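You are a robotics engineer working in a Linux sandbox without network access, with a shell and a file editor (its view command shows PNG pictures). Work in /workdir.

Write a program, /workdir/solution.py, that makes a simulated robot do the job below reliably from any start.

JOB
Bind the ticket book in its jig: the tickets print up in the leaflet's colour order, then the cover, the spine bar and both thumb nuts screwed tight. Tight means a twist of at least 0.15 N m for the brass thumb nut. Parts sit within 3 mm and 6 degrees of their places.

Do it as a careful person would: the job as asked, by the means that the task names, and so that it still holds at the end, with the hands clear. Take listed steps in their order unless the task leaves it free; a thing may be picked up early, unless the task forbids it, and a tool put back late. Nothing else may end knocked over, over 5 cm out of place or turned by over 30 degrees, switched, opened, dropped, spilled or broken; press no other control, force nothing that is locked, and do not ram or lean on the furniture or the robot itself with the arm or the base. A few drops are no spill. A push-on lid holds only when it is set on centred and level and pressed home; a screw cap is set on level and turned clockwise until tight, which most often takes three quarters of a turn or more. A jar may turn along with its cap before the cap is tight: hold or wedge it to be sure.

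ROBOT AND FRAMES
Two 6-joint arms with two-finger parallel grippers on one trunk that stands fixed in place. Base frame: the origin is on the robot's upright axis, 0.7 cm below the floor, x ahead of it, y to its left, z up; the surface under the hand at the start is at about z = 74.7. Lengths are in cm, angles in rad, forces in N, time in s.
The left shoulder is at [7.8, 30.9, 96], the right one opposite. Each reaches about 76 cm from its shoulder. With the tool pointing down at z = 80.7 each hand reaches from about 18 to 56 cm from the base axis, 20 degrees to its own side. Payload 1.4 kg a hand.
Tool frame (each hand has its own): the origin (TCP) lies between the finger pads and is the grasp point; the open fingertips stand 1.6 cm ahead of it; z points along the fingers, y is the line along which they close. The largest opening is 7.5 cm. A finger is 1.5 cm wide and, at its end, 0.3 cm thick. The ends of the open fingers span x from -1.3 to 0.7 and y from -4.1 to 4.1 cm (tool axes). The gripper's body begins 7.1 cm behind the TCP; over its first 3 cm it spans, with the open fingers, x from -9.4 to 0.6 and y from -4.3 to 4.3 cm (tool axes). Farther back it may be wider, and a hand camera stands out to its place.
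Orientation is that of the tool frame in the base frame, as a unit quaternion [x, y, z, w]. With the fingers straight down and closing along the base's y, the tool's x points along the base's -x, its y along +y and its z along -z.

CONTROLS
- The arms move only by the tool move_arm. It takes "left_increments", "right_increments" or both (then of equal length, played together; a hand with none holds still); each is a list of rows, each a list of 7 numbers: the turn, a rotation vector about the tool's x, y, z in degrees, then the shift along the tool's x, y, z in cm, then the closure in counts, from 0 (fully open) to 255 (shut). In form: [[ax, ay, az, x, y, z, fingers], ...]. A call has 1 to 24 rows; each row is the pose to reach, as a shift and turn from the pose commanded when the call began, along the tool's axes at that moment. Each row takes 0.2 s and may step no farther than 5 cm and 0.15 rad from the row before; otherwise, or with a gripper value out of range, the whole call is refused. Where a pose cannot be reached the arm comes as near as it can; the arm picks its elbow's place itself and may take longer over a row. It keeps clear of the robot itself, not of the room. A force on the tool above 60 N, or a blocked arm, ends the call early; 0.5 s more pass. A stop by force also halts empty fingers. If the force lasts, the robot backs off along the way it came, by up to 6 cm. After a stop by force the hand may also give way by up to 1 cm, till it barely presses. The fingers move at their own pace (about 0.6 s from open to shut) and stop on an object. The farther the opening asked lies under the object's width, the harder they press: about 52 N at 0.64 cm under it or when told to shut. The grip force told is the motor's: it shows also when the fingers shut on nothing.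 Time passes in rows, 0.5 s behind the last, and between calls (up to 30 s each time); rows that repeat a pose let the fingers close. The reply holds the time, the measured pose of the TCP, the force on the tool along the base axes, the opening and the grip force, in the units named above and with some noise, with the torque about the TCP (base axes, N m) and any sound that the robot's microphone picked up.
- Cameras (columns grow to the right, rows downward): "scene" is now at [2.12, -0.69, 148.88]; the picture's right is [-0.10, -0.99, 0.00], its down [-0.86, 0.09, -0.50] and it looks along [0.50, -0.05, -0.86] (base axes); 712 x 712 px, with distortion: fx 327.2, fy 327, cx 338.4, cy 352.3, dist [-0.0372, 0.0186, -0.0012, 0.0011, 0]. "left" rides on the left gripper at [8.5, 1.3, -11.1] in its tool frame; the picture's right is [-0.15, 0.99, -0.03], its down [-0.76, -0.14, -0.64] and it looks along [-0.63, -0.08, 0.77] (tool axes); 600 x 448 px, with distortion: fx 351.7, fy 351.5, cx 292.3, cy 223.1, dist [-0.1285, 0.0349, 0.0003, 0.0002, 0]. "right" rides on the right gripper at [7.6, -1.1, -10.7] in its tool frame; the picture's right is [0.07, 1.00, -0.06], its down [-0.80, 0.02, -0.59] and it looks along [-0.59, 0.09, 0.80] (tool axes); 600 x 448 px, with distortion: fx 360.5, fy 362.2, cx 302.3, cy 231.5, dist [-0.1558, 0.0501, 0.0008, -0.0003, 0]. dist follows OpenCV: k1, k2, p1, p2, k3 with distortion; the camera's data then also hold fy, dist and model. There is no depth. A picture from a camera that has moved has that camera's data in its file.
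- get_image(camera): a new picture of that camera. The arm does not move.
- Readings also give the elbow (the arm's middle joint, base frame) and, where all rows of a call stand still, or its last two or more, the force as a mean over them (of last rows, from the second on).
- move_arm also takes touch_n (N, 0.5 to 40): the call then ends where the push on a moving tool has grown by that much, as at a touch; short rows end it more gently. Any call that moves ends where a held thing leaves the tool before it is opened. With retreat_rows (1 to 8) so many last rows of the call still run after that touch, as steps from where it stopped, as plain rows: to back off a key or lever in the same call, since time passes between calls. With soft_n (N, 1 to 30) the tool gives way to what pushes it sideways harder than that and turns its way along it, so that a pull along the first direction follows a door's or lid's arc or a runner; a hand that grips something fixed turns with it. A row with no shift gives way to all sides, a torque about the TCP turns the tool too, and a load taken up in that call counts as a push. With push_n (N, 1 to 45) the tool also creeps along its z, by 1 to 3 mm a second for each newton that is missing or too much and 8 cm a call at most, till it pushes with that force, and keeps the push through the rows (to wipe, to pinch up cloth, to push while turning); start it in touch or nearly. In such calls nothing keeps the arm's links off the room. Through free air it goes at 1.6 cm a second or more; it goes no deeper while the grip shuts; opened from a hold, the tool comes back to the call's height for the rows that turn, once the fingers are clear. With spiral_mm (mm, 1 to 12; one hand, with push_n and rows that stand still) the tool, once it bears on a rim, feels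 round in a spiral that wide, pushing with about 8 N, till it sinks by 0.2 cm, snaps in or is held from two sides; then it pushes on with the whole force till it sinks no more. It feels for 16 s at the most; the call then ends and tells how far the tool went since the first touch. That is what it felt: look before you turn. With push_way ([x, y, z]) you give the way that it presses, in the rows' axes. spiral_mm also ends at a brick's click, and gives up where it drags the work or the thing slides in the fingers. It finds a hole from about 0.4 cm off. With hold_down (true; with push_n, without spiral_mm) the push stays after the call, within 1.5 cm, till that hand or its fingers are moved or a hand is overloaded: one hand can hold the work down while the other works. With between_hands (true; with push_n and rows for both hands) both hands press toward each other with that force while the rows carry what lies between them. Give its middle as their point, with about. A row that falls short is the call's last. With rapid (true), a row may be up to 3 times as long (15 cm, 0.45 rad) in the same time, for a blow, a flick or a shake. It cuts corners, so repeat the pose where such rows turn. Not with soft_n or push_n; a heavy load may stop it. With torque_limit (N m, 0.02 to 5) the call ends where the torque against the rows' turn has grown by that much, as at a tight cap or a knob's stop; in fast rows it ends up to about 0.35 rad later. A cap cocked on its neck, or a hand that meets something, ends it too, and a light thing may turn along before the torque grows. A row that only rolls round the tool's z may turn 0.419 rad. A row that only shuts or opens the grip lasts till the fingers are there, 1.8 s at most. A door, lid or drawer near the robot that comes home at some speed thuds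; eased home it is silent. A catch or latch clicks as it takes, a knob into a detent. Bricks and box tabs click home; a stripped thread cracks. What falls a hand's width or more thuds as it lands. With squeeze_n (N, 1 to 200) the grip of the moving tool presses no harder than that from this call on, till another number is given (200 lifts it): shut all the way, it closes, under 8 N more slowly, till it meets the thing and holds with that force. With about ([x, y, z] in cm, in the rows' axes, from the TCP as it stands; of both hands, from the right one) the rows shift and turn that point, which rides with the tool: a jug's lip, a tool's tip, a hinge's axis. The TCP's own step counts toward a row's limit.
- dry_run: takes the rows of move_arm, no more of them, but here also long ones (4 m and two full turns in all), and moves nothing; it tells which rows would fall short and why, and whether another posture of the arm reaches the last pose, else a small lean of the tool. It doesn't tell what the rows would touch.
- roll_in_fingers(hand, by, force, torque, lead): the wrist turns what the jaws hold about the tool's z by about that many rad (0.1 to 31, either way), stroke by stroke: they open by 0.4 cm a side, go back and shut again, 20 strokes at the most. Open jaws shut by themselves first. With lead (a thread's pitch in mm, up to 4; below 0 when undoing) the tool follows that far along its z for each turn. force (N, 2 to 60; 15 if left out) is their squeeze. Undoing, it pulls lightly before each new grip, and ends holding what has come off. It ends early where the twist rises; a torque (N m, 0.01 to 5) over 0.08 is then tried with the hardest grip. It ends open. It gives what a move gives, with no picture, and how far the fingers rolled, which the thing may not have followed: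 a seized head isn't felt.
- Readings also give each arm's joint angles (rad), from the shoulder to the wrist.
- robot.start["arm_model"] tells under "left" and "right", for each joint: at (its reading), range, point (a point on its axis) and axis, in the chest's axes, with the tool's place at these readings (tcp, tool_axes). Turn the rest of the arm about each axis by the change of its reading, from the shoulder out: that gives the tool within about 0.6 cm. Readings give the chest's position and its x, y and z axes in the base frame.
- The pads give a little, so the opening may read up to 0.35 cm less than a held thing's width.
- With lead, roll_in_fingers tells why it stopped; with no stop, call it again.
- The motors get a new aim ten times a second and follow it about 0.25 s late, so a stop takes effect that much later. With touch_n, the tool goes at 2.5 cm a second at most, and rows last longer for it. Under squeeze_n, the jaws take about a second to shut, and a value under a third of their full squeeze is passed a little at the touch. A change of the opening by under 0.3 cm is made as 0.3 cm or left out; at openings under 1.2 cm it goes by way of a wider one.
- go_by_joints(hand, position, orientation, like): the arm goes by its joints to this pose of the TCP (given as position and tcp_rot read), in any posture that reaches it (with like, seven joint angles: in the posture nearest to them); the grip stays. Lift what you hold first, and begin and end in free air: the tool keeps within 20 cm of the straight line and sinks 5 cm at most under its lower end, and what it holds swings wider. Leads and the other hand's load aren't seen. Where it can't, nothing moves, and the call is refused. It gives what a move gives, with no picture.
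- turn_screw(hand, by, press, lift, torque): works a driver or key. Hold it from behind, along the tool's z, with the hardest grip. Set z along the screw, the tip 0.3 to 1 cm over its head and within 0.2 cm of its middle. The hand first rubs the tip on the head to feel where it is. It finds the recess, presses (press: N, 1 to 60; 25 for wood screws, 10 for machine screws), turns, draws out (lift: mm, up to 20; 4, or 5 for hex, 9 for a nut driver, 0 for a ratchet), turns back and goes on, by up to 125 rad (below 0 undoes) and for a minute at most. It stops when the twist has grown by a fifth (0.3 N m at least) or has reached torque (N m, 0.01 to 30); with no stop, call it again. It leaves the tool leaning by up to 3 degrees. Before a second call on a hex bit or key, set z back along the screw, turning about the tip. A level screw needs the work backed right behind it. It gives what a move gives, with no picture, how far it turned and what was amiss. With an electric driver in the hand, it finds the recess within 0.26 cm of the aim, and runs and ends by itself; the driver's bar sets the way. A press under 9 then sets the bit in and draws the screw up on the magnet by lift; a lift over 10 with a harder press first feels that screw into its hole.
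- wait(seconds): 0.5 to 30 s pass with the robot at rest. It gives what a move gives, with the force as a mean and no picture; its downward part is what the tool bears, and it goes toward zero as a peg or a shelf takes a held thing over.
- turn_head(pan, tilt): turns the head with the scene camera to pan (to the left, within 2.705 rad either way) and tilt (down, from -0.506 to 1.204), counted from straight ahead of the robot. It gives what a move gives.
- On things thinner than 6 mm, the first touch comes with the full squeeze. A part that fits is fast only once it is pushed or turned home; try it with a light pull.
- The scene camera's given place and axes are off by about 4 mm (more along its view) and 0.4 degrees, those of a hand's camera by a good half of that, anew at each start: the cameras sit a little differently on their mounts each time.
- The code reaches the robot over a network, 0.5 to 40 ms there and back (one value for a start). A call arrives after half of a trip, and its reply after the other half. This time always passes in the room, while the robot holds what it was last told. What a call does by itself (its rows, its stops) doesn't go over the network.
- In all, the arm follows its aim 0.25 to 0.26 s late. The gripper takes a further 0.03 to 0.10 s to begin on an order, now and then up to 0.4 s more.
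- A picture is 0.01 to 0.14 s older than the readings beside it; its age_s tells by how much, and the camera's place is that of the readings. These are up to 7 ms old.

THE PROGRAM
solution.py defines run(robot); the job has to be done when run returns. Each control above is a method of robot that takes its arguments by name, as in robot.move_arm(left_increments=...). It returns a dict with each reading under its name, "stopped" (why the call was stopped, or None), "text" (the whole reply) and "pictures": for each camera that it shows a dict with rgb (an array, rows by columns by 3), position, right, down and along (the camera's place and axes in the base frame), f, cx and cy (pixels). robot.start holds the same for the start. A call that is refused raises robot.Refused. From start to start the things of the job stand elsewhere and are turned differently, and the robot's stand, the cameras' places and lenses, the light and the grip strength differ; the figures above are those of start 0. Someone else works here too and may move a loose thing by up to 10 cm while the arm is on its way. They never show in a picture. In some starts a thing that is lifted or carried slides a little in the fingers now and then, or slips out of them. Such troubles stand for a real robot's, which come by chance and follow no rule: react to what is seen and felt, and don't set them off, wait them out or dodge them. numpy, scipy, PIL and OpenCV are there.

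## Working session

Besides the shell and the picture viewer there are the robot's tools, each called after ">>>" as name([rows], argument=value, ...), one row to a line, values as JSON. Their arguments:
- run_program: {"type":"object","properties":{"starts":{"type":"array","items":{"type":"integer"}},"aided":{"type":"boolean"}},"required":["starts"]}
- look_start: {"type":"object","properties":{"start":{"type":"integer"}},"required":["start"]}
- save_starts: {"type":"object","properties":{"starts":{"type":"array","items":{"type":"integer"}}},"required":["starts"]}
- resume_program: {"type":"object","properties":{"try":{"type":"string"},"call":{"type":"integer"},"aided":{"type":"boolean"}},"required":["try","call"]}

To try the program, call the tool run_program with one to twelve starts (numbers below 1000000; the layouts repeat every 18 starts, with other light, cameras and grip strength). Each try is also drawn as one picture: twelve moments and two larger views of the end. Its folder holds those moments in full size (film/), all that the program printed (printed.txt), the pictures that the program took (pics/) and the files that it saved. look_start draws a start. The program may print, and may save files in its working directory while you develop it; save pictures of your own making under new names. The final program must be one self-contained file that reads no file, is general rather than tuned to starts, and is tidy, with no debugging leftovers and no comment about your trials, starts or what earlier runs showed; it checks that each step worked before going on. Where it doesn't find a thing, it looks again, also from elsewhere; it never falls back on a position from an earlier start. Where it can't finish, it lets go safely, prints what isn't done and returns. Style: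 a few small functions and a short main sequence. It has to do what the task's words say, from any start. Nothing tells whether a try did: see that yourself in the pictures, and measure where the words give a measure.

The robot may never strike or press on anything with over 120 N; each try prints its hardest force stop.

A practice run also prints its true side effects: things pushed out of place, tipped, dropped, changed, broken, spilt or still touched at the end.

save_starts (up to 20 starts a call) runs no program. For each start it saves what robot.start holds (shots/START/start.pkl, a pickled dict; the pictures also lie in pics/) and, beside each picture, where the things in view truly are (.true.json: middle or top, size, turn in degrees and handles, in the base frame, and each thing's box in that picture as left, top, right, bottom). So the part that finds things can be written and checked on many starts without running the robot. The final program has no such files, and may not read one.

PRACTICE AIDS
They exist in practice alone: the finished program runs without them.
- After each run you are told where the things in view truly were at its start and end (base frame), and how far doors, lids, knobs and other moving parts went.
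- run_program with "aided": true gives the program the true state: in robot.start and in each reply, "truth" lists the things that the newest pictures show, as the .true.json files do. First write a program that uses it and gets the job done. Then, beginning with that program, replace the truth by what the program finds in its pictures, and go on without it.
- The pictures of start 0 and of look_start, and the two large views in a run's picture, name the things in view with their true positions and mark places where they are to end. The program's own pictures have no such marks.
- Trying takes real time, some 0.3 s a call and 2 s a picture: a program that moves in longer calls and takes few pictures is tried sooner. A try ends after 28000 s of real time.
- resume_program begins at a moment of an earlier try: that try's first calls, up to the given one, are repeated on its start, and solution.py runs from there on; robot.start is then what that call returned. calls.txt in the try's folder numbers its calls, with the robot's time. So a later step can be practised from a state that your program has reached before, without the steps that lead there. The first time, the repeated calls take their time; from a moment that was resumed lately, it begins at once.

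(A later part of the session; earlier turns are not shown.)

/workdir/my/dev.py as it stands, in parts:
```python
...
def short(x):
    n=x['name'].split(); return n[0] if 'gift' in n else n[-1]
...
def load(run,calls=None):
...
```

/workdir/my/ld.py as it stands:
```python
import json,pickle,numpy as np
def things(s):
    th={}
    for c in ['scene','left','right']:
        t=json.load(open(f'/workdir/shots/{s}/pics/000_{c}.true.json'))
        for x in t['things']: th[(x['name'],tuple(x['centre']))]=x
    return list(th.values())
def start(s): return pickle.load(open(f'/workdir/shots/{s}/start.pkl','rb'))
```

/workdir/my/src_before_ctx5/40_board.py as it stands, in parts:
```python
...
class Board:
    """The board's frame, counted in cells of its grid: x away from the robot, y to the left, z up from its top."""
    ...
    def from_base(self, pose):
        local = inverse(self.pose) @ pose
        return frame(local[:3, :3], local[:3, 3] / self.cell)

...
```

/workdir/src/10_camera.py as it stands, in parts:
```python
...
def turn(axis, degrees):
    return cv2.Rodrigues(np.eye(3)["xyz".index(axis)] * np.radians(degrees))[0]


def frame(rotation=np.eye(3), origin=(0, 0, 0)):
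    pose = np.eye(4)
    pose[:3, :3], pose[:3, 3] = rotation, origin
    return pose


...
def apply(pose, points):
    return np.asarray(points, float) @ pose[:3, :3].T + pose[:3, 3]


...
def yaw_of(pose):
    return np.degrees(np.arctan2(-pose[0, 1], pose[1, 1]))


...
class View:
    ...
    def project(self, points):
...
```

```bash
cd /workdir/my; cat track.py see.py; python3 track.py 025_start2 529 645; python3 see.py 025_start2 529 536 545 560 586 599 616 630 648
```

```text
# usage: track.py RUN from to : tool pose of each view
from dev import *
import pickle
run=sys.argv[1]; a,b=map(int,sys.argv[2:4])
L=pickle.load(open(f'/workdir/runs/{run}/log.pkl','rb'))
for v in L['views']:
    if a<=v['call']<=b:
        t=v['tool']; tip=apply(t,[0,0,1.2]); print(v['call'],v['hand'],v['placed'],tip.round(2),round(yaw_of(t),1),round(tilt_of(t),1),v['opening'],[(n,dev_pose(p)) for n,p in v['marks']])
from dev import *
run=[os.path.basename(r) for r in sorted(glob.glob(f'/workdir/runs/{sys.argv[1]}*'))][-1]; calls=list(map(int,sys.argv[2:]))
out=[]
for v in load(run,calls):
    im=np.ascontiguousarray(v.rgb[...,::-1]).copy()
    for n,P in v.r['marks']:
        p=mkpart(n); pts=np.r_[circle(24)*.87,circle(12)*.87-[0,0,1]] if n=='nut' else p.rim
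        for x,y in v.project(apply(P,pts)): cv2.circle(im,(int(round(x)),int(round(y))),1,(255,255,0),-1)
    for x,y in v.project(POSTS): cv2.drawMarker(im,(int(round(x)),int(round(y))),(255,0,255),cv2.MARKER_CROSS,7)
    cv2.putText(im,str(v.r['call']),(5,20),0,.7,(0,255,0),2); out.append(im)
c=2 if len(out)<=4 else 3
while len(out)%c: out.append(out[0]*0)
cv2.imwrite('/workdir/my/m.png',np.vstack([np.hstack(out[i:i+c]) for i in range(0,len(out),c)]))
529 right True [-12.8  -37.78   0.75] 69.8 18.6 1.6 [('nut', '(-12.84 -37.77 1.00 yaw -19.7 tilt 0.2)')]
535 right True [ 6.36 -3.28  7.2 ] 50.9 18.9 1.6 [('nut', '(6.28 -3.30 7.45 yaw -38.5 tilt 0.5)')]
540 right True [ 7.12 -3.38  6.05] 49.8 19.2 1.6 [('nut', '(7.04 -3.40 6.30 yaw -39.7 tilt 0.7)')]
545 right True [ 6.93 -3.64  5.25] 49.7 18.4 1.6 [('nut', '(6.86 -3.66 5.50 yaw -39.8 tilt 0.4)')]
547 right True [ 6.94 -3.64  5.25] 49.7 18.4 1.6 [('nut', '(6.87 -3.66 5.50 yaw -39.8 tilt 0.4)')]
549 right True [ 6.94 -3.64  5.21] 49.7 18.4 1.6 [('nut', '(6.86 -3.66 5.46 yaw -39.8 tilt 0.4)')]
551 right True [ 6.93 -3.65  5.2 ] 49.7 18.4 1.6 [('nut', '(6.84 -3.67 5.46 yaw -39.8 tilt 0.4)')]
553 right True [ 6.94 -3.64  5.21] 49.7 18.4 1.6 [('nut', '(6.86 -3.66 5.47 yaw -39.8 tilt 0.4)')]
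555 right True [ 6.93 -3.64  5.3 ] 49.7 18.4 1.6 [('nut', '(6.86 -3.67 5.56 yaw -39.8 tilt 0.5)')]
557 right True [ 7.17 -3.44  5.51] 49.7 19.2 1.6 [('nut', '(7.10 -3.46 5.77 yaw -39.8 tilt 0.9)')]
562 right True [ 7.14 -3.45  5.51] 49.6 19.4 1.6 [('nut', '(7.07 -3.48 5.76 yaw -39.8 tilt 1.1)')]
567 right True [ 7.11 -3.49  5.51] 49.6 19.7 1.6 [('nut', '(7.03 -3.52 5.76 yaw -39.8 tilt 1.3)')]
572 right True [ 7.11 -3.49  5.51] 49.6 19.7 1.6 [('nut', '(7.04 -3.52 5.76 yaw -39.8 tilt 1.3)')]
577 right True [ 7.11 -3.5   5.51] 49.6 19.8 1.6 [('nut', '(7.02 -3.54 5.76 yaw -39.8 tilt 1.4)')]
582 right True [ 7.1  -3.5   5.51] 49.6 19.8 1.6 [('nut', '(7.03 -3.53 5.76 yaw -39.8 tilt 1.4)')]
588 right True [ 7.48 -3.18  5.51] 49.6 19.9 1.6 [('nut', '(7.39 -3.20 5.77 yaw -39.8 tilt 1.6)')]
590 right True [ 7.63 -3.04  5.51] 49.6 20.1 1.6 [('nut', '(7.56 -3.07 5.76 yaw -39.8 tilt 1.8)')]
591 right True [ 7.63 -3.05  5.51] 49.6 20.1 1.6 [('nut', '(8.08 -2.37 5.17 yaw -39.8 tilt 1.8)')]
593 right True [ 6.72 -3.8   5.18] 30.3 19.4 1.6 []
599 right True [ 6.72 -3.81  5.2 ] 30.3 19.4 1.56 []
600 right True [ 6.72 -3.81  5.2 ] 30.3 19.4 1.56 []
605 right True [ 6.71 -3.82  5.39] 30.3 19.4 1.56 []
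608 right True [ 6.7  -3.82  5.2 ] 30.3 19.3 1.56 [('nut', '(7.36 -3.26 4.85 yaw -59.2 tilt 0.8)')]
618 left True [ 6.9  -3.61  7.83] 48.7 23.6 3.57 []
632 left True [ 7.47 -3.47  5.9 ] 48.6 24.2 3.6 []
```

```bash
cd /workdir/my; python3 see.py 025_start2 529 545 553 555 557 590 593 605 618; python3 - <<'EOF'
import pickle,numpy as np
np.set_printoptions(precision=1,suppress=True,linewidth=200)
L=pickle.load(open('/workdir/runs/025_start2/log.pkl','rb'))
V={v['call']:v for v in L['views']}
q0=V[545]['q']
for c in sorted(V):
    if 545<=c<=608: print(c,(V[c]['q']-q0)*1000)
print(q0)
for k in L['kicks']:
    if k[0]=='right' and abs(k[4]-q0).max()<.08: print(k[1]*1000,k[2]*1000,k[3]*1000)
EOF
```

```text
545 [0. 0. 0. 0. 0. 0.]
547 [ 0.1 -0.1  0.4 -0.3  0.  -0. ]
549 [-0.4  0.4  0.3 -0.8  0.   0.8]
551 [-1.5 -0.3  3.1 -2.2  0.3  1.2]
553 [-2.1  0.8  0.2 -1.2  1.4  1.4]
555 [-1.4 -1.6  1.8 -0.5  1.2  1.2]
557 [ -0.3  -4.7   2.  -11.8  -0.4   0.9]
562 [ -2.8 -15.4  22.9 -26.2   1.3  -0.3]
567 [ -0.7 -31.4  55.5 -45.9  -0.5   0.7]
572 [ -1.9 -32.6  58.3 -48.7  -0.4   0.7]
577 [ -0.7 -36.3  66.3 -54.2  -0.9   0. ]
582 [ -0.3 -36.9  67.6 -54.4  -0.6  -0.2]
588 [ -2.6   3.1  -9.1 -20.9   0.1   1.2]
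590 [ -1.7  15.4 -32.  -12.9  -0.3   0.3]
591 [ -1.7  15.4 -32.  -12.9  -0.3   0.3]
593 [   5.4  -55.7  113.4  -71.6  -98.9 -330.1]
599 [   3.8  -60.8  121.8  -78.2  -98.4 -328.1]
600 [   3.8  -60.8  121.8  -78.2  -98.4 -328.1]
605 [   4.5  -61.8  117.4  -71.1  -98.2 -328.5]
608 [   4.5  -57.6  118.7  -73.4  -99.2 -328.5]
[ 0.6  1.2 -0.9 -0.6  0.   0.1]
[  0.    0.   13.3 -11.3  -4.8  -0. ] [  0.    0.   31.5 -47.  -28.6   0. ] [ 0.8  0.4 -1.2 -6.2 -3.8  0.7]
[ 0.   0.  13.7 -4.8 -0.  -0. ] [  0.    0.   34.1 -36.4   0.    0. ] [ 1.2 -0.5  3.7 -5.2  0.3  0.2]
[  0.    0.   26.7 -15.   -0.   -0. ] [  0.    0.   53.1 -56.6   0.    0. ] [  1.1   1.7  31.7 -18.8  -0.    0.2]
[ 0.   0.  -8.1  5.  -6.2 -0. ] [  0.    0.  -36.3  22.8 -32.3   0. ] [-0.3  1.8 -3.   0.7 -6.8 -0.2]
[ 0.   0.  -8.8  6.8  0.  -0. ] [  0.    0.  -39.9  29.1   0.    0. ] [  0.3  -1.2 -11.6  12.2  -0.   -0.7]
[ 0.   0.   0.  -3.8  0.   0. ] [  0.    0.    0.  -32.6   0.    0. ] [ 0.1 -0.1  0.4 -0.3  0.  -0. ]
[ 0.   0.   0.  -3.8  0.   0. ] [  0.    0.    0.  -35.1   0.    0. ] [-0.5  0.6 -0.1 -0.5  0.   0.8]
[ 0.   0.   0.  -3.3  0.   0. ] [  0.    0.    0.  -36.5   0.    0. ] [-1.  -0.7  2.8 -1.4  0.2  0.4]
[ 0.   0.   0.  -3.8  0.   0. ] [  0.   0.   0. -39.   0.   0.] [-0.6  1.1 -2.9  1.   1.2  0.2]
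[ 0.   0.   0.  -3.4  0.   0. ] [  0.    0.    0.  -41.6   0.    0. ] [ 0.6 -2.4  1.6  0.7 -0.3 -0.2]
[ 0.   0.   0.  -4.4  0.   0. ] [  0.    0.    0.  -44.1   0.    0. ] [  1.2  -3.1   0.2 -11.3  -1.5  -0.3]
[ 0.  0. 10.  0.  0. -0.] [ 0.   0.  30.1  0.   0.   0. ] [-0.3 -6.7 14.1 -9.2  0.5 -0.7]
[ 0.   0.   9.4  0.   0.  -0. ] [ 0.   0.  27.2  0.   0.   0. ] [-1.1 -3.8  7.  -5.1 -0.7  0.5]
[ 0.   0.  10.1  0.   3.9 -0. ] [ 0.   0.  29.4  0.  34.4  0. ] [-1.2 -0.5  1.7 -1.9  1.1 -0.3]
[ 0.  0. 10.  0. -0. -0.] [ 0.   0.  31.7  0.   0.   0. ] [  1.3  -9.8  20.3 -12.3  -2.    1. ]
[ 0.   0.   9.4 -0.  -0.  -0. ] [ 0.   0.  28.5  0.   0.   0. ] [ 0.4 -4.   7.7 -4.  -0.5 -0. ]
[ 0.   0.   9.9 -0.  -0.  -0. ] [ 0.  0. 30.  0.  0.  0.] [ 0.4 -3.1  6.6 -4.2  0.8  0.8]
[ 0.  0. 10. -0. -0. -0.] [ 0.   0.  31.8  0.   0.   0. ] [ 0.1  0.5 -1.3  0.3 -0.2 -0.8]
[ 0.   0.  10.4 -0.  -0.  -0. ] [ 0.   0.  34.8  0.   0.   0. ] [-0.4 -1.8  4.3 -3.   0.   0.7]
[ 0.   0.   9.7  0.   0.  -0. ] [ 0.   0.  36.3  0.   0.   0. ] [-0.9  0.3  0.1 -0.   0.3  0.9]
[ 0.   0.   9.9 -0.  -0.  -0. ] [ 0.   0.  39.2  0.   0.   0. ] [-0.7  0.1  0.8 -0.5 -0.1  0.3]
[ 0.   0.   8.9  0.   0.  -0. ] [ 0.   0.  40.4  0.   0.   0. ] [ 0.1 -2.   4.1 -2.7  0.  -0. ]
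[ 0.   0.   8.9  0.   0.  -0. ] [ 0.   0.  42.8  0.   0.   0. ] [ 1.5 -2.2  5.2 -3.8 -0.4 -0.2]
[ 0.   0.   9.9 -0.  -0.  -0. ] [ 0.   0.  46.2  0.   0.   0. ] [ 0.8 -0.7  1.3 -0.5  0.1 -0.4]
[ 0.  0. 10. -0. -0. -0.] [ 0.   0.  48.7  0.   0.   0. ] [-0.5  0.5 -1.2  1.1  0.1  0.9]
[ 0.   0.  10.2 -0.  -0.  -0. ] [ 0.   0.  51.6  0.   0.   0. ] [ 0.4 -0.1  1.6 -0.7  0.  -0.1]
[ 0.   0.   9.9 -0.  -0.  -0. ] [ 0.   0.  53.6  0.   0.   0. ] [-0.7 -4.9  9.2 -6.7  0.5  0.8]
[  0.   40.  -69.9  55.7   0.   -0. ] [   0.    88.  -111.9   83.2    0.     0. ] [ -0.3  41.1 -80.8  45.6  -0.3   0.8]
[ 0.  21.4  0.   0.   0.   0. ] [ 0.  64.8  0.   0.   0.   0. ] [ -1.7  12.1 -21.5   6.7   0.9   0.5]
[ 0.  21.2  0.   0.   0.   0. ] [ 0.  64.6  0.   0.   0.   0. ] [  0.9  12.3 -23.    7.9  -0.3  -0.9]
```

View /workdir/my/m.png

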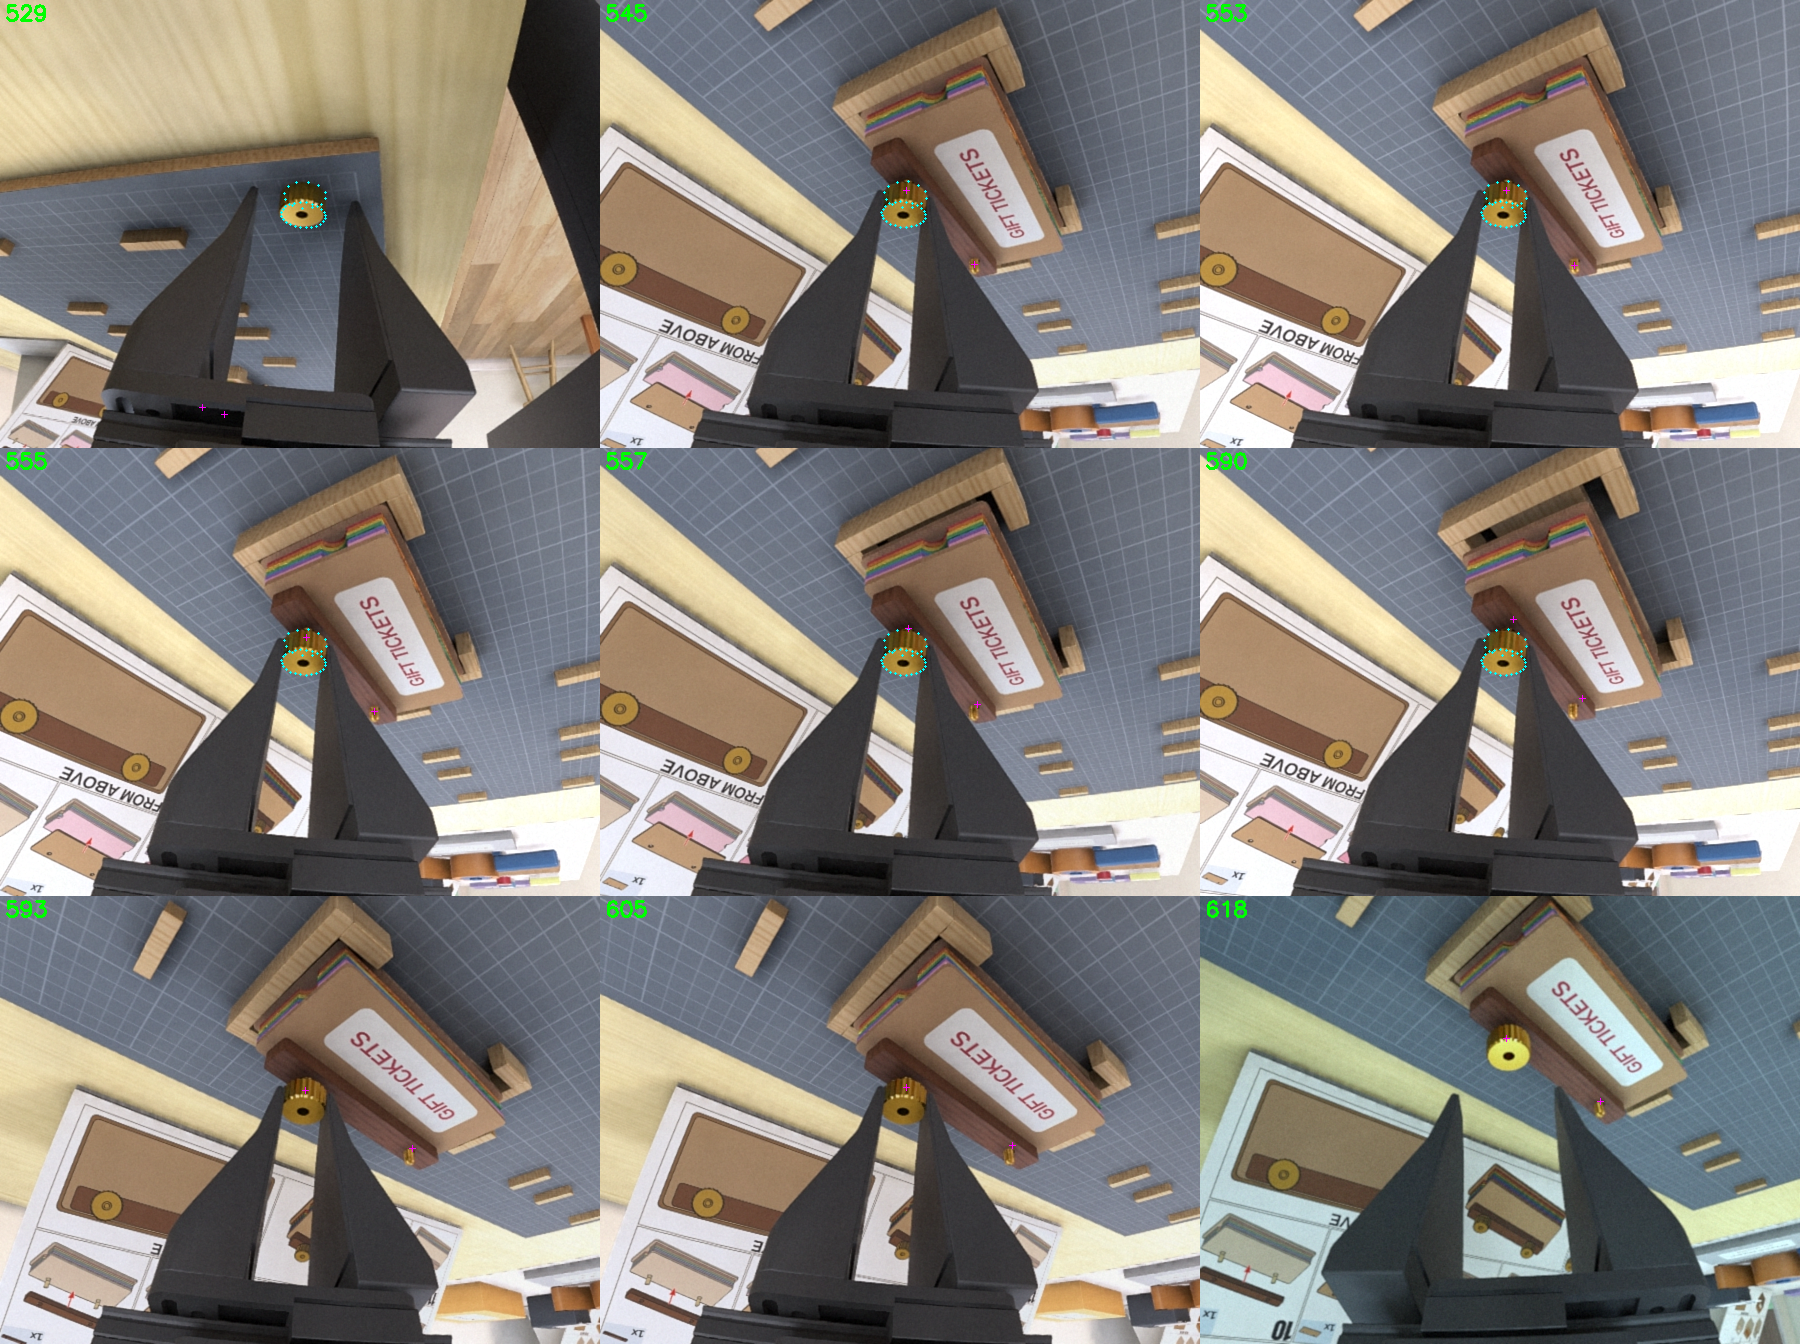

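```bash
cd /workdir/my; cat > tru.py <<'EOF'
# usage: tru.py RUN a b names : true positions (cells, board frame, relative to start of back)
from dev import *
run=sys.argv[1]; a,b=map(int,sys.argv[2:4]); names=sys.argv[4:]
L=pickle.load(open(f'/workdir/runs/{run}/log.pkl','rb'))['views']
B=next(x for v in L for x in v['truth'] if 'project' in x['name']); sc=B['size'][0]/80
T=Board(*B['centre'][:2],B['foot_top_z'][0]+sc,B['yaw']+90,sc)
for v in L:
    if a<=v['call']<=b:
        o=[]
        for x in v['truth']:
            if short(x) in names:
                P=T.from_base(frame(turn('z',x['yaw']+90),x['centre']))
                if short(x)!='nut' or np.linalg.norm(P[:2,3]-v['tool'][:2,3])<6: o.append(f"{short(x)} {P[:3,3]} {yaw_of(P):.0f} z{(np.array(x['foot_top_z'])-T.values[2])/sc}")
        print(v['call'],v['hand'][0],int(v['placed']),apply(v['tool'],[0,0,1.2]),round(yaw_of(v['tool'])),[p[:3,3] for n,p in v['marks']][:1],*o)
EOF
python3 tru.py 025_start2 527 650 nut back | sed 's/array//' | awk 'NR<6 || NR>7 && NR<11 || NR>14'
```

```text
527 r 1 [-12.8  -37.74   0.73] 69 [] nut [-12.72 -37.88   0.46] -144 z[-0.06  0.98] back [ 4.94 -0.01  2.45] 0 z[0.78 4.12]
529 r 1 [-12.8  -37.78   0.75] 70 [([-12.84, -37.77,   1.  ])] nut [-12.82 -37.89   0.46] -144 z[-0.06  0.98] back [ 4.94 -0.01  2.45] 0 z[0.78 4.12]
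535 r 1 [ 6.36 -3.28  7.2 ] 51 [([ 6.28, -3.3 ,  7.45])] nut [ 6.34 -3.32  6.94] -162 z[6.42 7.46] back [ 4.94 -0.01  2.45] 0 z[0.78 4.12]
540 r 1 [ 7.12 -3.38  6.05] 50 [([ 7.04, -3.4 ,  6.3 ])] nut [ 7.07 -3.35  5.79] -163 z[5.27 6.31] back [ 4.94 -0.01  2.45] 0 z[0.78 4.12]
545 r 1 [ 6.93 -3.64  5.25] 50 [([ 6.86, -3.66,  5.5 ])] nut [ 6.89 -3.58  4.95] -143 z[4.43 5.48] back [5.04 0.   2.86] 0 z[1.09 4.64]
551 r 1 [ 6.93 -3.65  5.2 ] 50 [([ 6.84, -3.67,  5.46])] nut [ 6.89 -3.58  4.85] -143 z[4.43 5.37] back [5.04 0.   2.86] 0 z[1.09 4.64]
553 r 1 [ 6.94 -3.64  5.21] 50 [([ 6.86, -3.66,  5.47])] nut [ 6.89 -3.58  4.95] -143 z[4.43 5.37] back [5.04 0.   2.86] 0 z[1.09 4.64]
555 r 1 [ 6.93 -3.64  5.3 ] 50 [([ 6.86, -3.67,  5.56])] nut [ 6.89 -3.58  5.06] -143 z[4.54 5.58] back [5.04 0.   3.07] 0 z[1.19 4.85]
577 r 1 [ 7.11 -3.5   5.51] 50 [([ 7.02, -3.54,  5.76])] nut [ 7.08 -3.46  5.16] -144 z[4.64 5.68] back [5.24 0.13 3.18] 0 z[1.4  4.95]
582 r 1 [ 7.1  -3.5   5.51] 50 [([ 7.03, -3.53,  5.76])] nut [ 7.08 -3.46  5.16] -144 z[4.64 5.68] back [5.24 0.13 3.18] 0 z[1.4  4.95]
588 r 1 [ 7.48 -3.18  5.51] 50 [([ 7.39, -3.2 ,  5.77])] nut [ 7.47 -3.1   5.16] -144 z[4.74 5.68] back [5.62 0.49 3.18] -1 z[1.4  4.85]
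590 r 1 [ 7.63 -3.04  5.51] 50 [([ 7.56, -3.07,  5.76])] nut [ 7.56 -2.99  5.16] -145 z[4.74 5.68] back [5.71 0.6  3.18] -1 z[1.4  4.85]
591 r 1 [ 7.63 -3.05  5.51] 50 [([ 8.08, -2.37,  5.17])] nut [ 7.56 -2.99  5.16] -145 z[4.74 5.68] back [5.71 0.6  3.18] -1 z[1.4  4.85]
593 r 1 [ 6.72 -3.8   5.18] 30 [] nut [ 6.69 -3.71  4.95] -167 z[4.33 5.58] back [5.14 0.02 2.97] -2 z[0.67 5.27]
599 r 1 [ 6.72 -3.81  5.2 ] 30 [] nut [ 6.7  -3.81  4.95] -167 z[4.33 5.58] back [5.14 0.02 2.97] -2 z[0.67 5.27]
600 r 1 [ 6.72 -3.81  5.2 ] 30 [] nut [ 6.7  -3.81  4.95] -167 z[4.33 5.58] back [5.14 0.02 2.97] -2 z[0.67 5.27]
605 r 1 [ 6.71 -3.82  5.39] 30 [] nut [ 6.7  -3.81  5.16] -167 z[4.54 5.68] back [5.14 0.02 3.18] -2 z[0.88 5.48]
608 r 1 [ 6.7  -3.82  5.2 ] 30 [([ 7.36, -3.26,  4.85])] nut [ 6.7  -3.81  4.95] -167 z[4.33 5.58] back [5.04 0.   2.97] -2 z[0.67 5.27]
618 l 1 [ 6.9  -3.61  7.83] 49 [] nut [ 6.69 -3.71  4.95] 173 z[4.33 5.58] back [5.13 0.12 2.97] -2 z[0.67 5.27]
632 l 1 [ 7.47 -3.47  5.9 ] 49 [] nut [ 4.92 -2.84  4.64] 18 z[4.01 5.27] back [4.69 1.33 2.86] -23 z[0.78 5.06]
648 l 1 [ 4.58 -2.43  9.23] -26 [([ 5.97, -3.78,  4.85])] nut [ 3.16 -2.08  4.64] 4 z[4.01 5.16] back [3.99 1.99 2.86] -38 z[0.67 5.06]
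```

```bash
cd /workdir/my; python3 tru.py 025_start1 665 830 nut | sed 's/array//' | head -14; python3 see.py 025_start1 671 680 684 688 701 719; grep -B4 -A12 "stopped" ../runs/025_start18/dev.txt | cut -c1-150 | head -12
```

```text
665 l 1 [15.61  8.78  2.3 ] 89 [] nut [15.7   9.16  0.53] -173 z[0.02 1.05]
668 l 1 [15.62  8.79  0.7 ] 90 [] nut [15.7   9.16  0.53] -173 z[0.02 1.05]
671 l 1 [15.65  8.87  0.66] 90 [([15.68,  9.16,  1.  ])] nut [15.6   9.15  0.53] -173 z[0.02 1.05]
680 l 1 [12.2   9.12  8.88] -22 [] nut [17.59  8.84 -0.18] 175 z[-1.31  1.05]
684 l 1 [14.26  6.5   8.3 ] -23 [] nut [17.59  8.84 -0.18] 175 z[-1.31  1.05]
688 l 1 [17.9   8.15  3.74] 99 [] nut [17.59  8.84 -0.18] 175 z[-1.31  1.05]
690 l 1 [17.28  8.5   1.34] 99 [] nut [17.59  8.84 -0.18] 175 z[-1.31  1.05]
701 l 1 [17.9   8.44  0.75] 100 [] nut [17.59  8.84 -0.18] 175 z[-1.31  1.05]
719 l 1 [14.42  9.07  7.26] -22 [] nut [17.79  8.86 -0.18] -169 z[-1.31  1.05]
723 l 1 [14.14  6.98  7.88] -23 [] nut [17.79  8.86 -0.18] -169 z[-1.31  1.05]
727 l 1 [17.89  8.3   3.63] 99 [] nut [17.79  8.86 -0.18] -169 z[-1.31  1.05]
729 l 1 [17.7   8.54  1.23] 100 [] nut [17.79  8.86 -0.18] -169 z[-1.31  1.05]
740 l 1 [18.47  8.68  0.23] 100 [] nut [17.79  8.86 -0.18] -169 z[-1.31  1.05]
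758 l 1 [14.98  8.88  8.07] -22 [] nut [18.08  9.   -0.18] -170 z[-1.31  1.05]
[345]   sighted cover (7.75 -31.25 0.70 yaw 160.0 tilt 0.0)
[345] plan cover 0.2 right (90, 5, 0, 0, 0) from (7.93 -31.25 1.05 yaw -25.4 tilt 0.0) to True
[357]   gripped 4.94 [-0.11 -0.05 -0.02  0.37 -0.21  0.17]
[358]     held (7.89 -31.23 1.05 yaw -25.3 tilt 0.1) 0.94 moved [-0.08 -0.02  0.   -0.   -0.    0.12] 4.94
[361] stopped stopped in row 6 (right hand): the held thing left the tool; the commanded pose is now the measured one [0.2, -1.0, 0.7] [-0.01, 0.01, 0
[362] TROUBLE stopped in row 6 (right hand): the held thing left the tool; the commanded pose is now the measured one
[372]   sighted cover (8.75 -22.75 0.70 yaw 170.0 tilt 0.0)
[372] plan cover 5.5 right (90, 5, -1.6, 0, 0) from (9.10 -22.67 1.01 yaw -16.0 tilt 10.1) to (-11.00 -9.00 0.25 yaw -0.0 tilt 0.0)
[376]   measured cover [1.19 0.36 0.98 0.7  1.49 1.49 1.49 1.49 0.64 0.63] (9.11 -22.69 1.05 yaw -16.0 tilt 10.3) True
[378]   measured cover [1.19 0.49 0.81 0.65 1.48 1.48 1.48 1.48 0.73 0.48] (9.12 -22.69 1.06 yaw -16.0 tilt 10.6) True
[381]   gripped 4.86 [-0.06 -0.06  0.11  0.26  0.24 -0.17]
[382]     held (9.10 -22.66 1.07 yaw -16.4 tilt 10.6) 0.99 moved [-0.02  0.03  0.01 -0.06 -0.   -0.32] 4.86
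```

View /workdir/my/m.png

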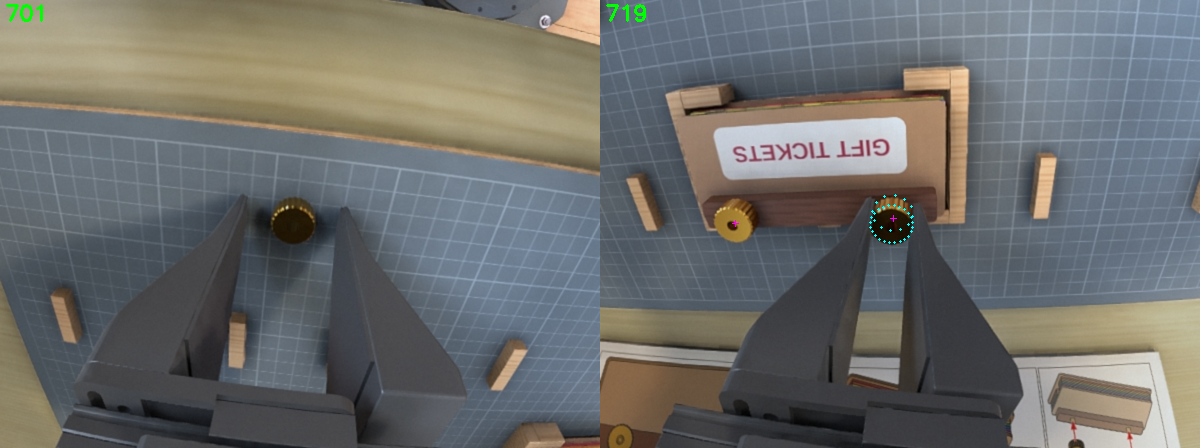

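```bash
cd /workdir/my; sed -i 's/\*'"'"'))\]\[-1\]/*'"'"'))][0]/' see.py; head -2 see.py; cat > crop.py <<'EOF'
# usage: crop.py RUN x y z calls... : enlarged crops round a point
from dev import *
run=sys.argv[1]; p=np.array(list(map(float,sys.argv[2:5]))); calls=list(map(int,sys.argv[5:]))
out=[]
for v in load(run,calls):
    c=v.project(p); k=2.5
    im=cv2.warpAffine(v.rgb[...,::-1],np.float32([[k,0,150-k*c[0]],[0,k,150-k*c[1]]]),(300,300),flags=cv2.INTER_CUBIC)
    cv2.putText(im,str(v.r['call']),(5,20),0,.6,(0,255,0),2); out.append(im)
c=min(4,len(out))
while len(out)%c: out.append(out[0]*0)
cv2.imwrite('/workdir/my/m.png',np.vstack([np.hstack(out[i:i+c]) for i in range(0,len(out),c)]))
EOF
python3 crop.py 025_start1 17.6 8.85 0 680 684 688 690 701 719 723 740
```

```text
from dev import *
run=[os.path.basename(r) for r in sorted(glob.glob(f'/workdir/runs/{sys.argv[1]}*'))][0]; calls=list(map(int,sys.argv[2:]))
```

View /workdir/my/m.png

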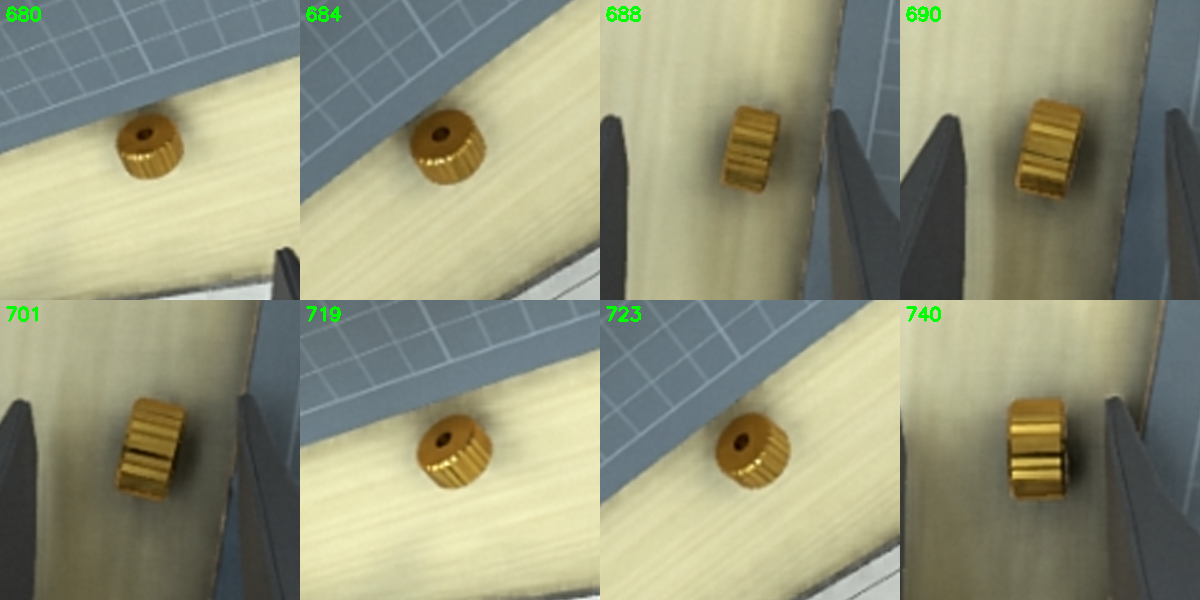

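```bash
cd /workdir; awk '/STEP 10/{f=1} f' runs/025_start13/dev.txt | cut -c1-150 | sed -n '8,44p'; cd my; python3 tru.py 025_start13 900 1240 nut back board| sed 's/array//' | cut -c1-200 | awk 'NR%2==0' | tail -14
```

```text
[985]   gripped 1.68 [ 0.05 -0.05  0.03  0.26  0.09 -0.36]
[986]     held (-7.30 -8.37 1.00 yaw -50.0 tilt 0.1) 0.93 moved [ 0.01 -0.01  0.03  0.    0.    0.  ] 1.68
[1010]     aim 8 [ 0.02  0.    0.14 -0.05 -0.25 -0.56] [0.03 0.01 0.  ]
[1012]     depth 0.18 (6.90 3.63 4.99 yaw -150.6 tilt 0.1) [-8.5, -2.6, -0.7]
[1014]     depth 0.19 (6.90 3.63 4.98 yaw -150.6 tilt 0.2) [-2.0, -1.4, 0.4]
[1016]     depth 0.19 (6.90 3.63 4.98 yaw -150.6 tilt 0.1) [-2.1, -0.8, 0.5]
[1018]     depth 0.2 (6.90 3.63 4.97 yaw -150.6 tilt 0.1) [-0.5, -0.7, 1.3]
[1019]     held (6.88 3.66 5.17 yaw -150.6 tilt 0.1) 0.9 moved [-0.02  0.02  0.2   0.    0.    0.  ] 1.68
[1020]   turned (6.85 3.66 5.20 yaw -170.1 tilt 0.8) 1.65 [4.4, 1.9, 2.3] 0.07
[1027]     pull 0.6 moved 0.021 still 0.034 [-0.1  -0.06  0.01]
[1028]   LANDED 0 [0. 0. 0.]
[1040]   turned (6.74 3.63 4.63 yaw -133.4 tilt 0.8) 1.68 [-0.5, -1.3, 0.5] 0.05
[1052]   turned (6.70 3.58 4.82 yaw -133.8 tilt 0.6) 1.68 [-11.0, -7.1, -1.2] 0.03
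[1062]   turned (6.69 3.79 4.69 yaw -133.3 tilt 1.0) 1.6 [-0.5, 0.1, 0.3] 0.1
[1070]   turned (6.75 3.78 4.65 yaw -133.7 tilt 0.6) 1.68 [-4.4, -3.5, -0.2] 0.07
[1080]   turned (6.77 3.75 4.66 yaw -133.4 tilt 0.9) 1.62 [-1.5, -0.6, 0.7] 0.08
[1094]   UNSETTLED [-0.01 -0.09 -0.04  0.42  0.58  0.64]
[1096]   turned (6.69 3.76 4.65 yaw -133.5 tilt 0.8) 1.62 [-5.6, -3.3, -0.3] 0.02
[1108]   turned (6.78 3.73 4.67 yaw -133.6 tilt 0.8) 1.68 [1.5, 1.8, 0.6] 0.09
[1116]   turned (6.66 3.73 4.69 yaw -133.8 tilt 0.6) 1.6 [-7.0, -6.5, 0.1] 0.09
[1128]   turned (6.77 3.70 4.86 yaw -133.9 tilt 0.6) 1.65 [-6.1, -4.3, -0.4] 0.05
[1136]   turned (6.83 3.57 4.68 yaw -133.8 tilt 0.5) 1.68 [-3.3, -2.7, 0.2] 0.07
[1144]   turned (6.82 3.78 4.78 yaw -133.7 tilt 0.8) 1.6 [-5.2, -4.1, -0.3] 0.05
[1156]   turned (6.80 3.70 4.67 yaw -133.6 tilt 0.6) 1.68 [1.4, 1.1, 0.5] 0.06
[1170]   UNSETTLED [-0.11 -0.16 -0.23 -0.45  0.27 -0.18]
[1172]   turned (6.75 3.71 4.89 yaw -133.7 tilt 0.6) 1.68 [-7.4, -5.4, 0.2] 0.07
[1186]   turned (6.77 3.69 4.62 yaw -133.4 tilt 0.6) 1.54 [-6.7, -5.3, -0.3] 0.1
[1197] stopped stopped in row 7 (right hand): the torque grew by the amount asked; the commanded pose is now the measured one [-5.8, -3.3, -2.2] [0.04
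[1198]   turned (6.63 3.60 4.63 yaw -11.5 tilt 0.5) 1.68 [1.7, 0.3, 0.0] -0.1
[1203]   view NOT placed 0.2739495798319328
[1213]   UNSETTLED [-0.17 -0.23 -0.43 -0.13  0.88  1.31]
[1215]   turned (6.80 3.65 4.62 yaw 23.7 tilt 0.4) 1.65 [3.6, 1.7, 1.2] 0.04
[1216]   turned (7.07 3.61 4.67 yaw -134.3 tilt 0.4) 1.65 [1.9, 0.7, -0.2] 0.04
[1221]   view NOT placed 0.5205882352941177
[1231]   UNSETTLED [ 0.29  0.13 -0.02  0.82 -0.23  0.39]
[1233] TROUBLE the nut isn't on its post
[1237]   view NOT placed 0.7888349514563107
1008 r 1 [6.89 3.85 4.96] -61 [([7.06, 3.7 , 5.31])] nut [6.97 3.7  4.75] -137 z[4.25 5.25] back [4.98 0.   2.43] -0 z[0.72 4.15] board [0.   0.   0.21] -0 z[-1.    1.42]
1012 r 1 [6.75 3.8  4.65] -61 [([6.94, 3.6 , 4.99])] nut [6.88 3.59 4.45] -136 z[3.94 4.95] back [4.98 0.   2.43] -0 z[0.72 4.15] board [0.   0.   0.21] -0 z[-1.    1.42]
1016 r 1 [6.75 3.8  4.64] -61 [([6.91, 3.61, 4.98])] nut [6.88 3.59 4.45] -136 z[3.94 4.95] back [4.98 0.   2.43] -0 z[0.72 4.15] board [0.   0.   0.21] -0 z[-1.    1.42]
1019 r 1 [6.74 3.81 4.63] -61 [([6.88, 3.66, 5.17])] nut [6.88 3.59 4.45] -136 z[3.94 4.95] back [4.98 0.   2.43] -0 z[0.72 4.15] board [0.   0.   0.21] -0 z[-1.    1.42]
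1027 r 1 [6.83 3.79 4.64] -80 [] nut [6.88 3.59 4.45] -155 z[3.94 4.95] back [4.98 0.   2.43] -0 z[0.72 4.15] board [0.   0.   0.21] -0 z[-1.    1.42]
1044 r 1 [7.02 4.1  5.57] 121 [] nut [6.88 3.59 4.35] 41 z[3.84 4.85] back [4.98 0.   2.43] -0 z[0.72 4.15] board [0.   0.   0.21] -0 z[-1.    1.42]
1066 r 1 [6.95 3.9  5.46] 121 [] nut [6.88 3.59 4.35] 73 z[3.84 4.85] back [4.98 0.   2.43] -0 z[0.72 4.15] board [0.   0.   0.21] -0 z[-1.    1.42]
1084 r 1 [6.94 3.8  5.66] 120 [] nut [6.88 3.59 4.25] 105 z[3.74 4.75] back [4.98 0.   2.43] -0 z[0.72 4.15] board [0.   0.   0.21] -0 z[-1.    1.42]
1112 r 1 [6.92 3.85 5.47] 120 [] nut [6.88 3.59 4.15] 138 z[3.64 4.65] back [4.98 0.   2.43] -0 z[0.72 4.15] board [0.   0.   0.21] -0 z[-1.    1.42]
1132 r 1 [7.06 3.94 5.39] 120 [] nut [6.88 3.59 4.15] 170 z[3.64 4.65] back [4.98 0.   2.43] -0 z[0.72 4.15] board [0.   0.   0.21] -0 z[-1.    1.42]
1148 r 1 [6.9  3.79 5.31] 121 [] nut [6.88 3.59 4.04] -158 z[3.54 4.55] back [4.98 0.   2.43] -0 z[0.72 4.15] board [0.   0.   0.21] -0 z[-1.    1.42]
1176 r 1 [6.94 3.87 5.5 ] 121 [] nut [6.88 3.59 3.94] -127 z[3.44 4.45] back [4.98 0.   2.43] -0 z[0.72 4.15] board [0.   0.   0.21] -0 z[-1.    1.42]
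1203 r 0 [6.71 4.08 5.53] 121 [] nut [6.65 2.95 4.65] -21 z[4.15 5.15] back [2.72 1.86 3.14] -48 z[1.42 4.85] board [-2.06  6.86  0.21] -46 z[-1.    1.42]
1237 r 0 [5.2  0.47 9.41] 38 [([7.35, 2.87, 4.85])] nut [5.54 0.38 4.04] -109 z[3.34 4.75] back [4.63 4.53 2.93] -136 z[0.72 5.15] board [-2.06  6.86  0.21] -46 z[-1.    1.42]
```

```bash
cd /workdir; awk '/STEP 8/{f=1} f' runs/025_start8/dev.txt | cut -c1-170 | head -12;  awk '/STEP 10/{f=1} f' runs/025_start11/dev.txt | cut -c1-170 | head -12; cd my; python3 tru.py 025_start11 900 935 nut | sed 's/array//';  python3 tru.py 025_start8 500 521 bar | sed 's/array//'
```

```text
[507] == STEP 8 bar t 430.1 552.7 real 1004
[514]   sighted bar (6.00 -0.50 3.55 yaw -0.0 tilt 0.0)
[514]   measured bar [0.5  1.02 1.04 1.04 1.04 1.04 1.04 1.04] (5.56 -0.80 4.34 yaw -2.9 tilt 3.2) True
[514] plan bar 7.4 left (90, -12, 0, 0, 0) from (5.56 -0.80 4.34 yaw 177.1 tilt 3.2) to (-7.00 0.00 0.80 yaw 30.0 tilt 0.0)
[520]   measured bar [0.5  0.44 0.43 0.28 0.24 0.28 0.24 0.39] (5.09 -2.46 0.80 yaw 179.4 tilt 0.0) 0
[520] TROUBLE the bar doesn't lie as it did
[524]   seated? (6.45 0.53 3.55 yaw 0.4 tilt 0.0) 0.56 home (6.90 0.00 3.55 yaw -0.0 tilt 0.0)
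[530]   sighted bar (6.25 2.50 3.55 yaw -0.0 tilt 0.0)
[530]   measured bar [0.43 0.38 0.33 0.28 0.26 0.27 0.26 0.24] (8.47 4.29 0.80 yaw -0.8 tilt 0.0) 0
[530]   sighted bar (6.25 -3.25 3.55 yaw -0.0 tilt 0.0)
[530]   measured bar [0.5  0.45 0.41 0.49 0.55 0.28 0.55 0.28] (5.10 -3.61 5.61 yaw -4.8 tilt 7.0) 0
[536]   sighted bar (6.00 -0.50 3.55 yaw -0.0 tilt 0.0)
[881] == STEP 10 nut t 633.9 1142.1 real 2951
[888]   sighted nut (15.50 5.75 0.70 yaw -0.0 tilt 0.0)
[891]   nut flat [15.79  5.82  0.89] 0.84 free (15.80 5.79 0.93 yaw 97.8 tilt 6.1) 0.84
[891] plan nut 18.0 right (90, 25, 0, 0, -20) from (15.79 5.82 1.00 yaw 50.0 tilt 0.0) to (-7.00 0.00 1.00 yaw -0.0 tilt 0.0)
[895]   nut measured [15.66  5.81  1.  ] 0.66
[897]   nut measured [15.64  5.74  1.  ] 0.93
[907]   UNSETTLED [-0.12  0.2  -0.24  0.18  0.14 -0.04]
[908]   nut measured [15.64  5.77  1.  ] 0.92
[918]   UNSETTLED [-0.08 -0.09 -0.27 -0.    0.92  0.03]
[922]   gripped 0.02 [ 0.28  0.09  0.52  0.16 -1.31 -0.09]
[922] TROUBLE the nut isn't between the fingers
[929]   sighted nut (16.25 5.50 0.70 yaw -0.0 tilt 0.0)
908 r 1 [15.84  5.46  1.37] 140 [] nut [15.72  5.51  0.43] 18 z[-0.08  0.94]
929 r 1 [7.89 3.04 7.57] 27 []
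932 r 1 [8.97 0.35 8.29] 25 [] nut [ 6.82 -3.73  3.91] 99 z[3.4  4.42]
935 r 1 [8.65 2.6  7.09] 27 []
500 r 1 [ 4.96 -0.09  3.82] 90 [([ 4.95, -0.12,  4.24])] bar [-17.12   6.65   0.04] 18 z[-1.    1.19]
502 r 1 [ 4.92 -0.1   3.53] 90 [([ 4.91, -0.15,  3.96])] bar [-17.12   6.65   0.04] 18 z[-1.    1.19]
507 r 1 [ 4.87 -0.13  5.38] 90 [([ 5.09, -0.02,  2.71])] bar [-17.12   6.65   0.04] 18 z[-1.    1.19]
514 r 1 [ 0.89 -4.91  8.41] 31 [([ 5.56, -0.8 ,  4.34])] bar [-17.12   6.65   0.04] 18 z[-1.    1.19]
520 l 1 [ 4.82 -0.69  7.76] -93 [([ 5.09, -2.46,  0.8 ])] bar [-17.12   6.65   0.04] 18 z[-1.    1.19]
```

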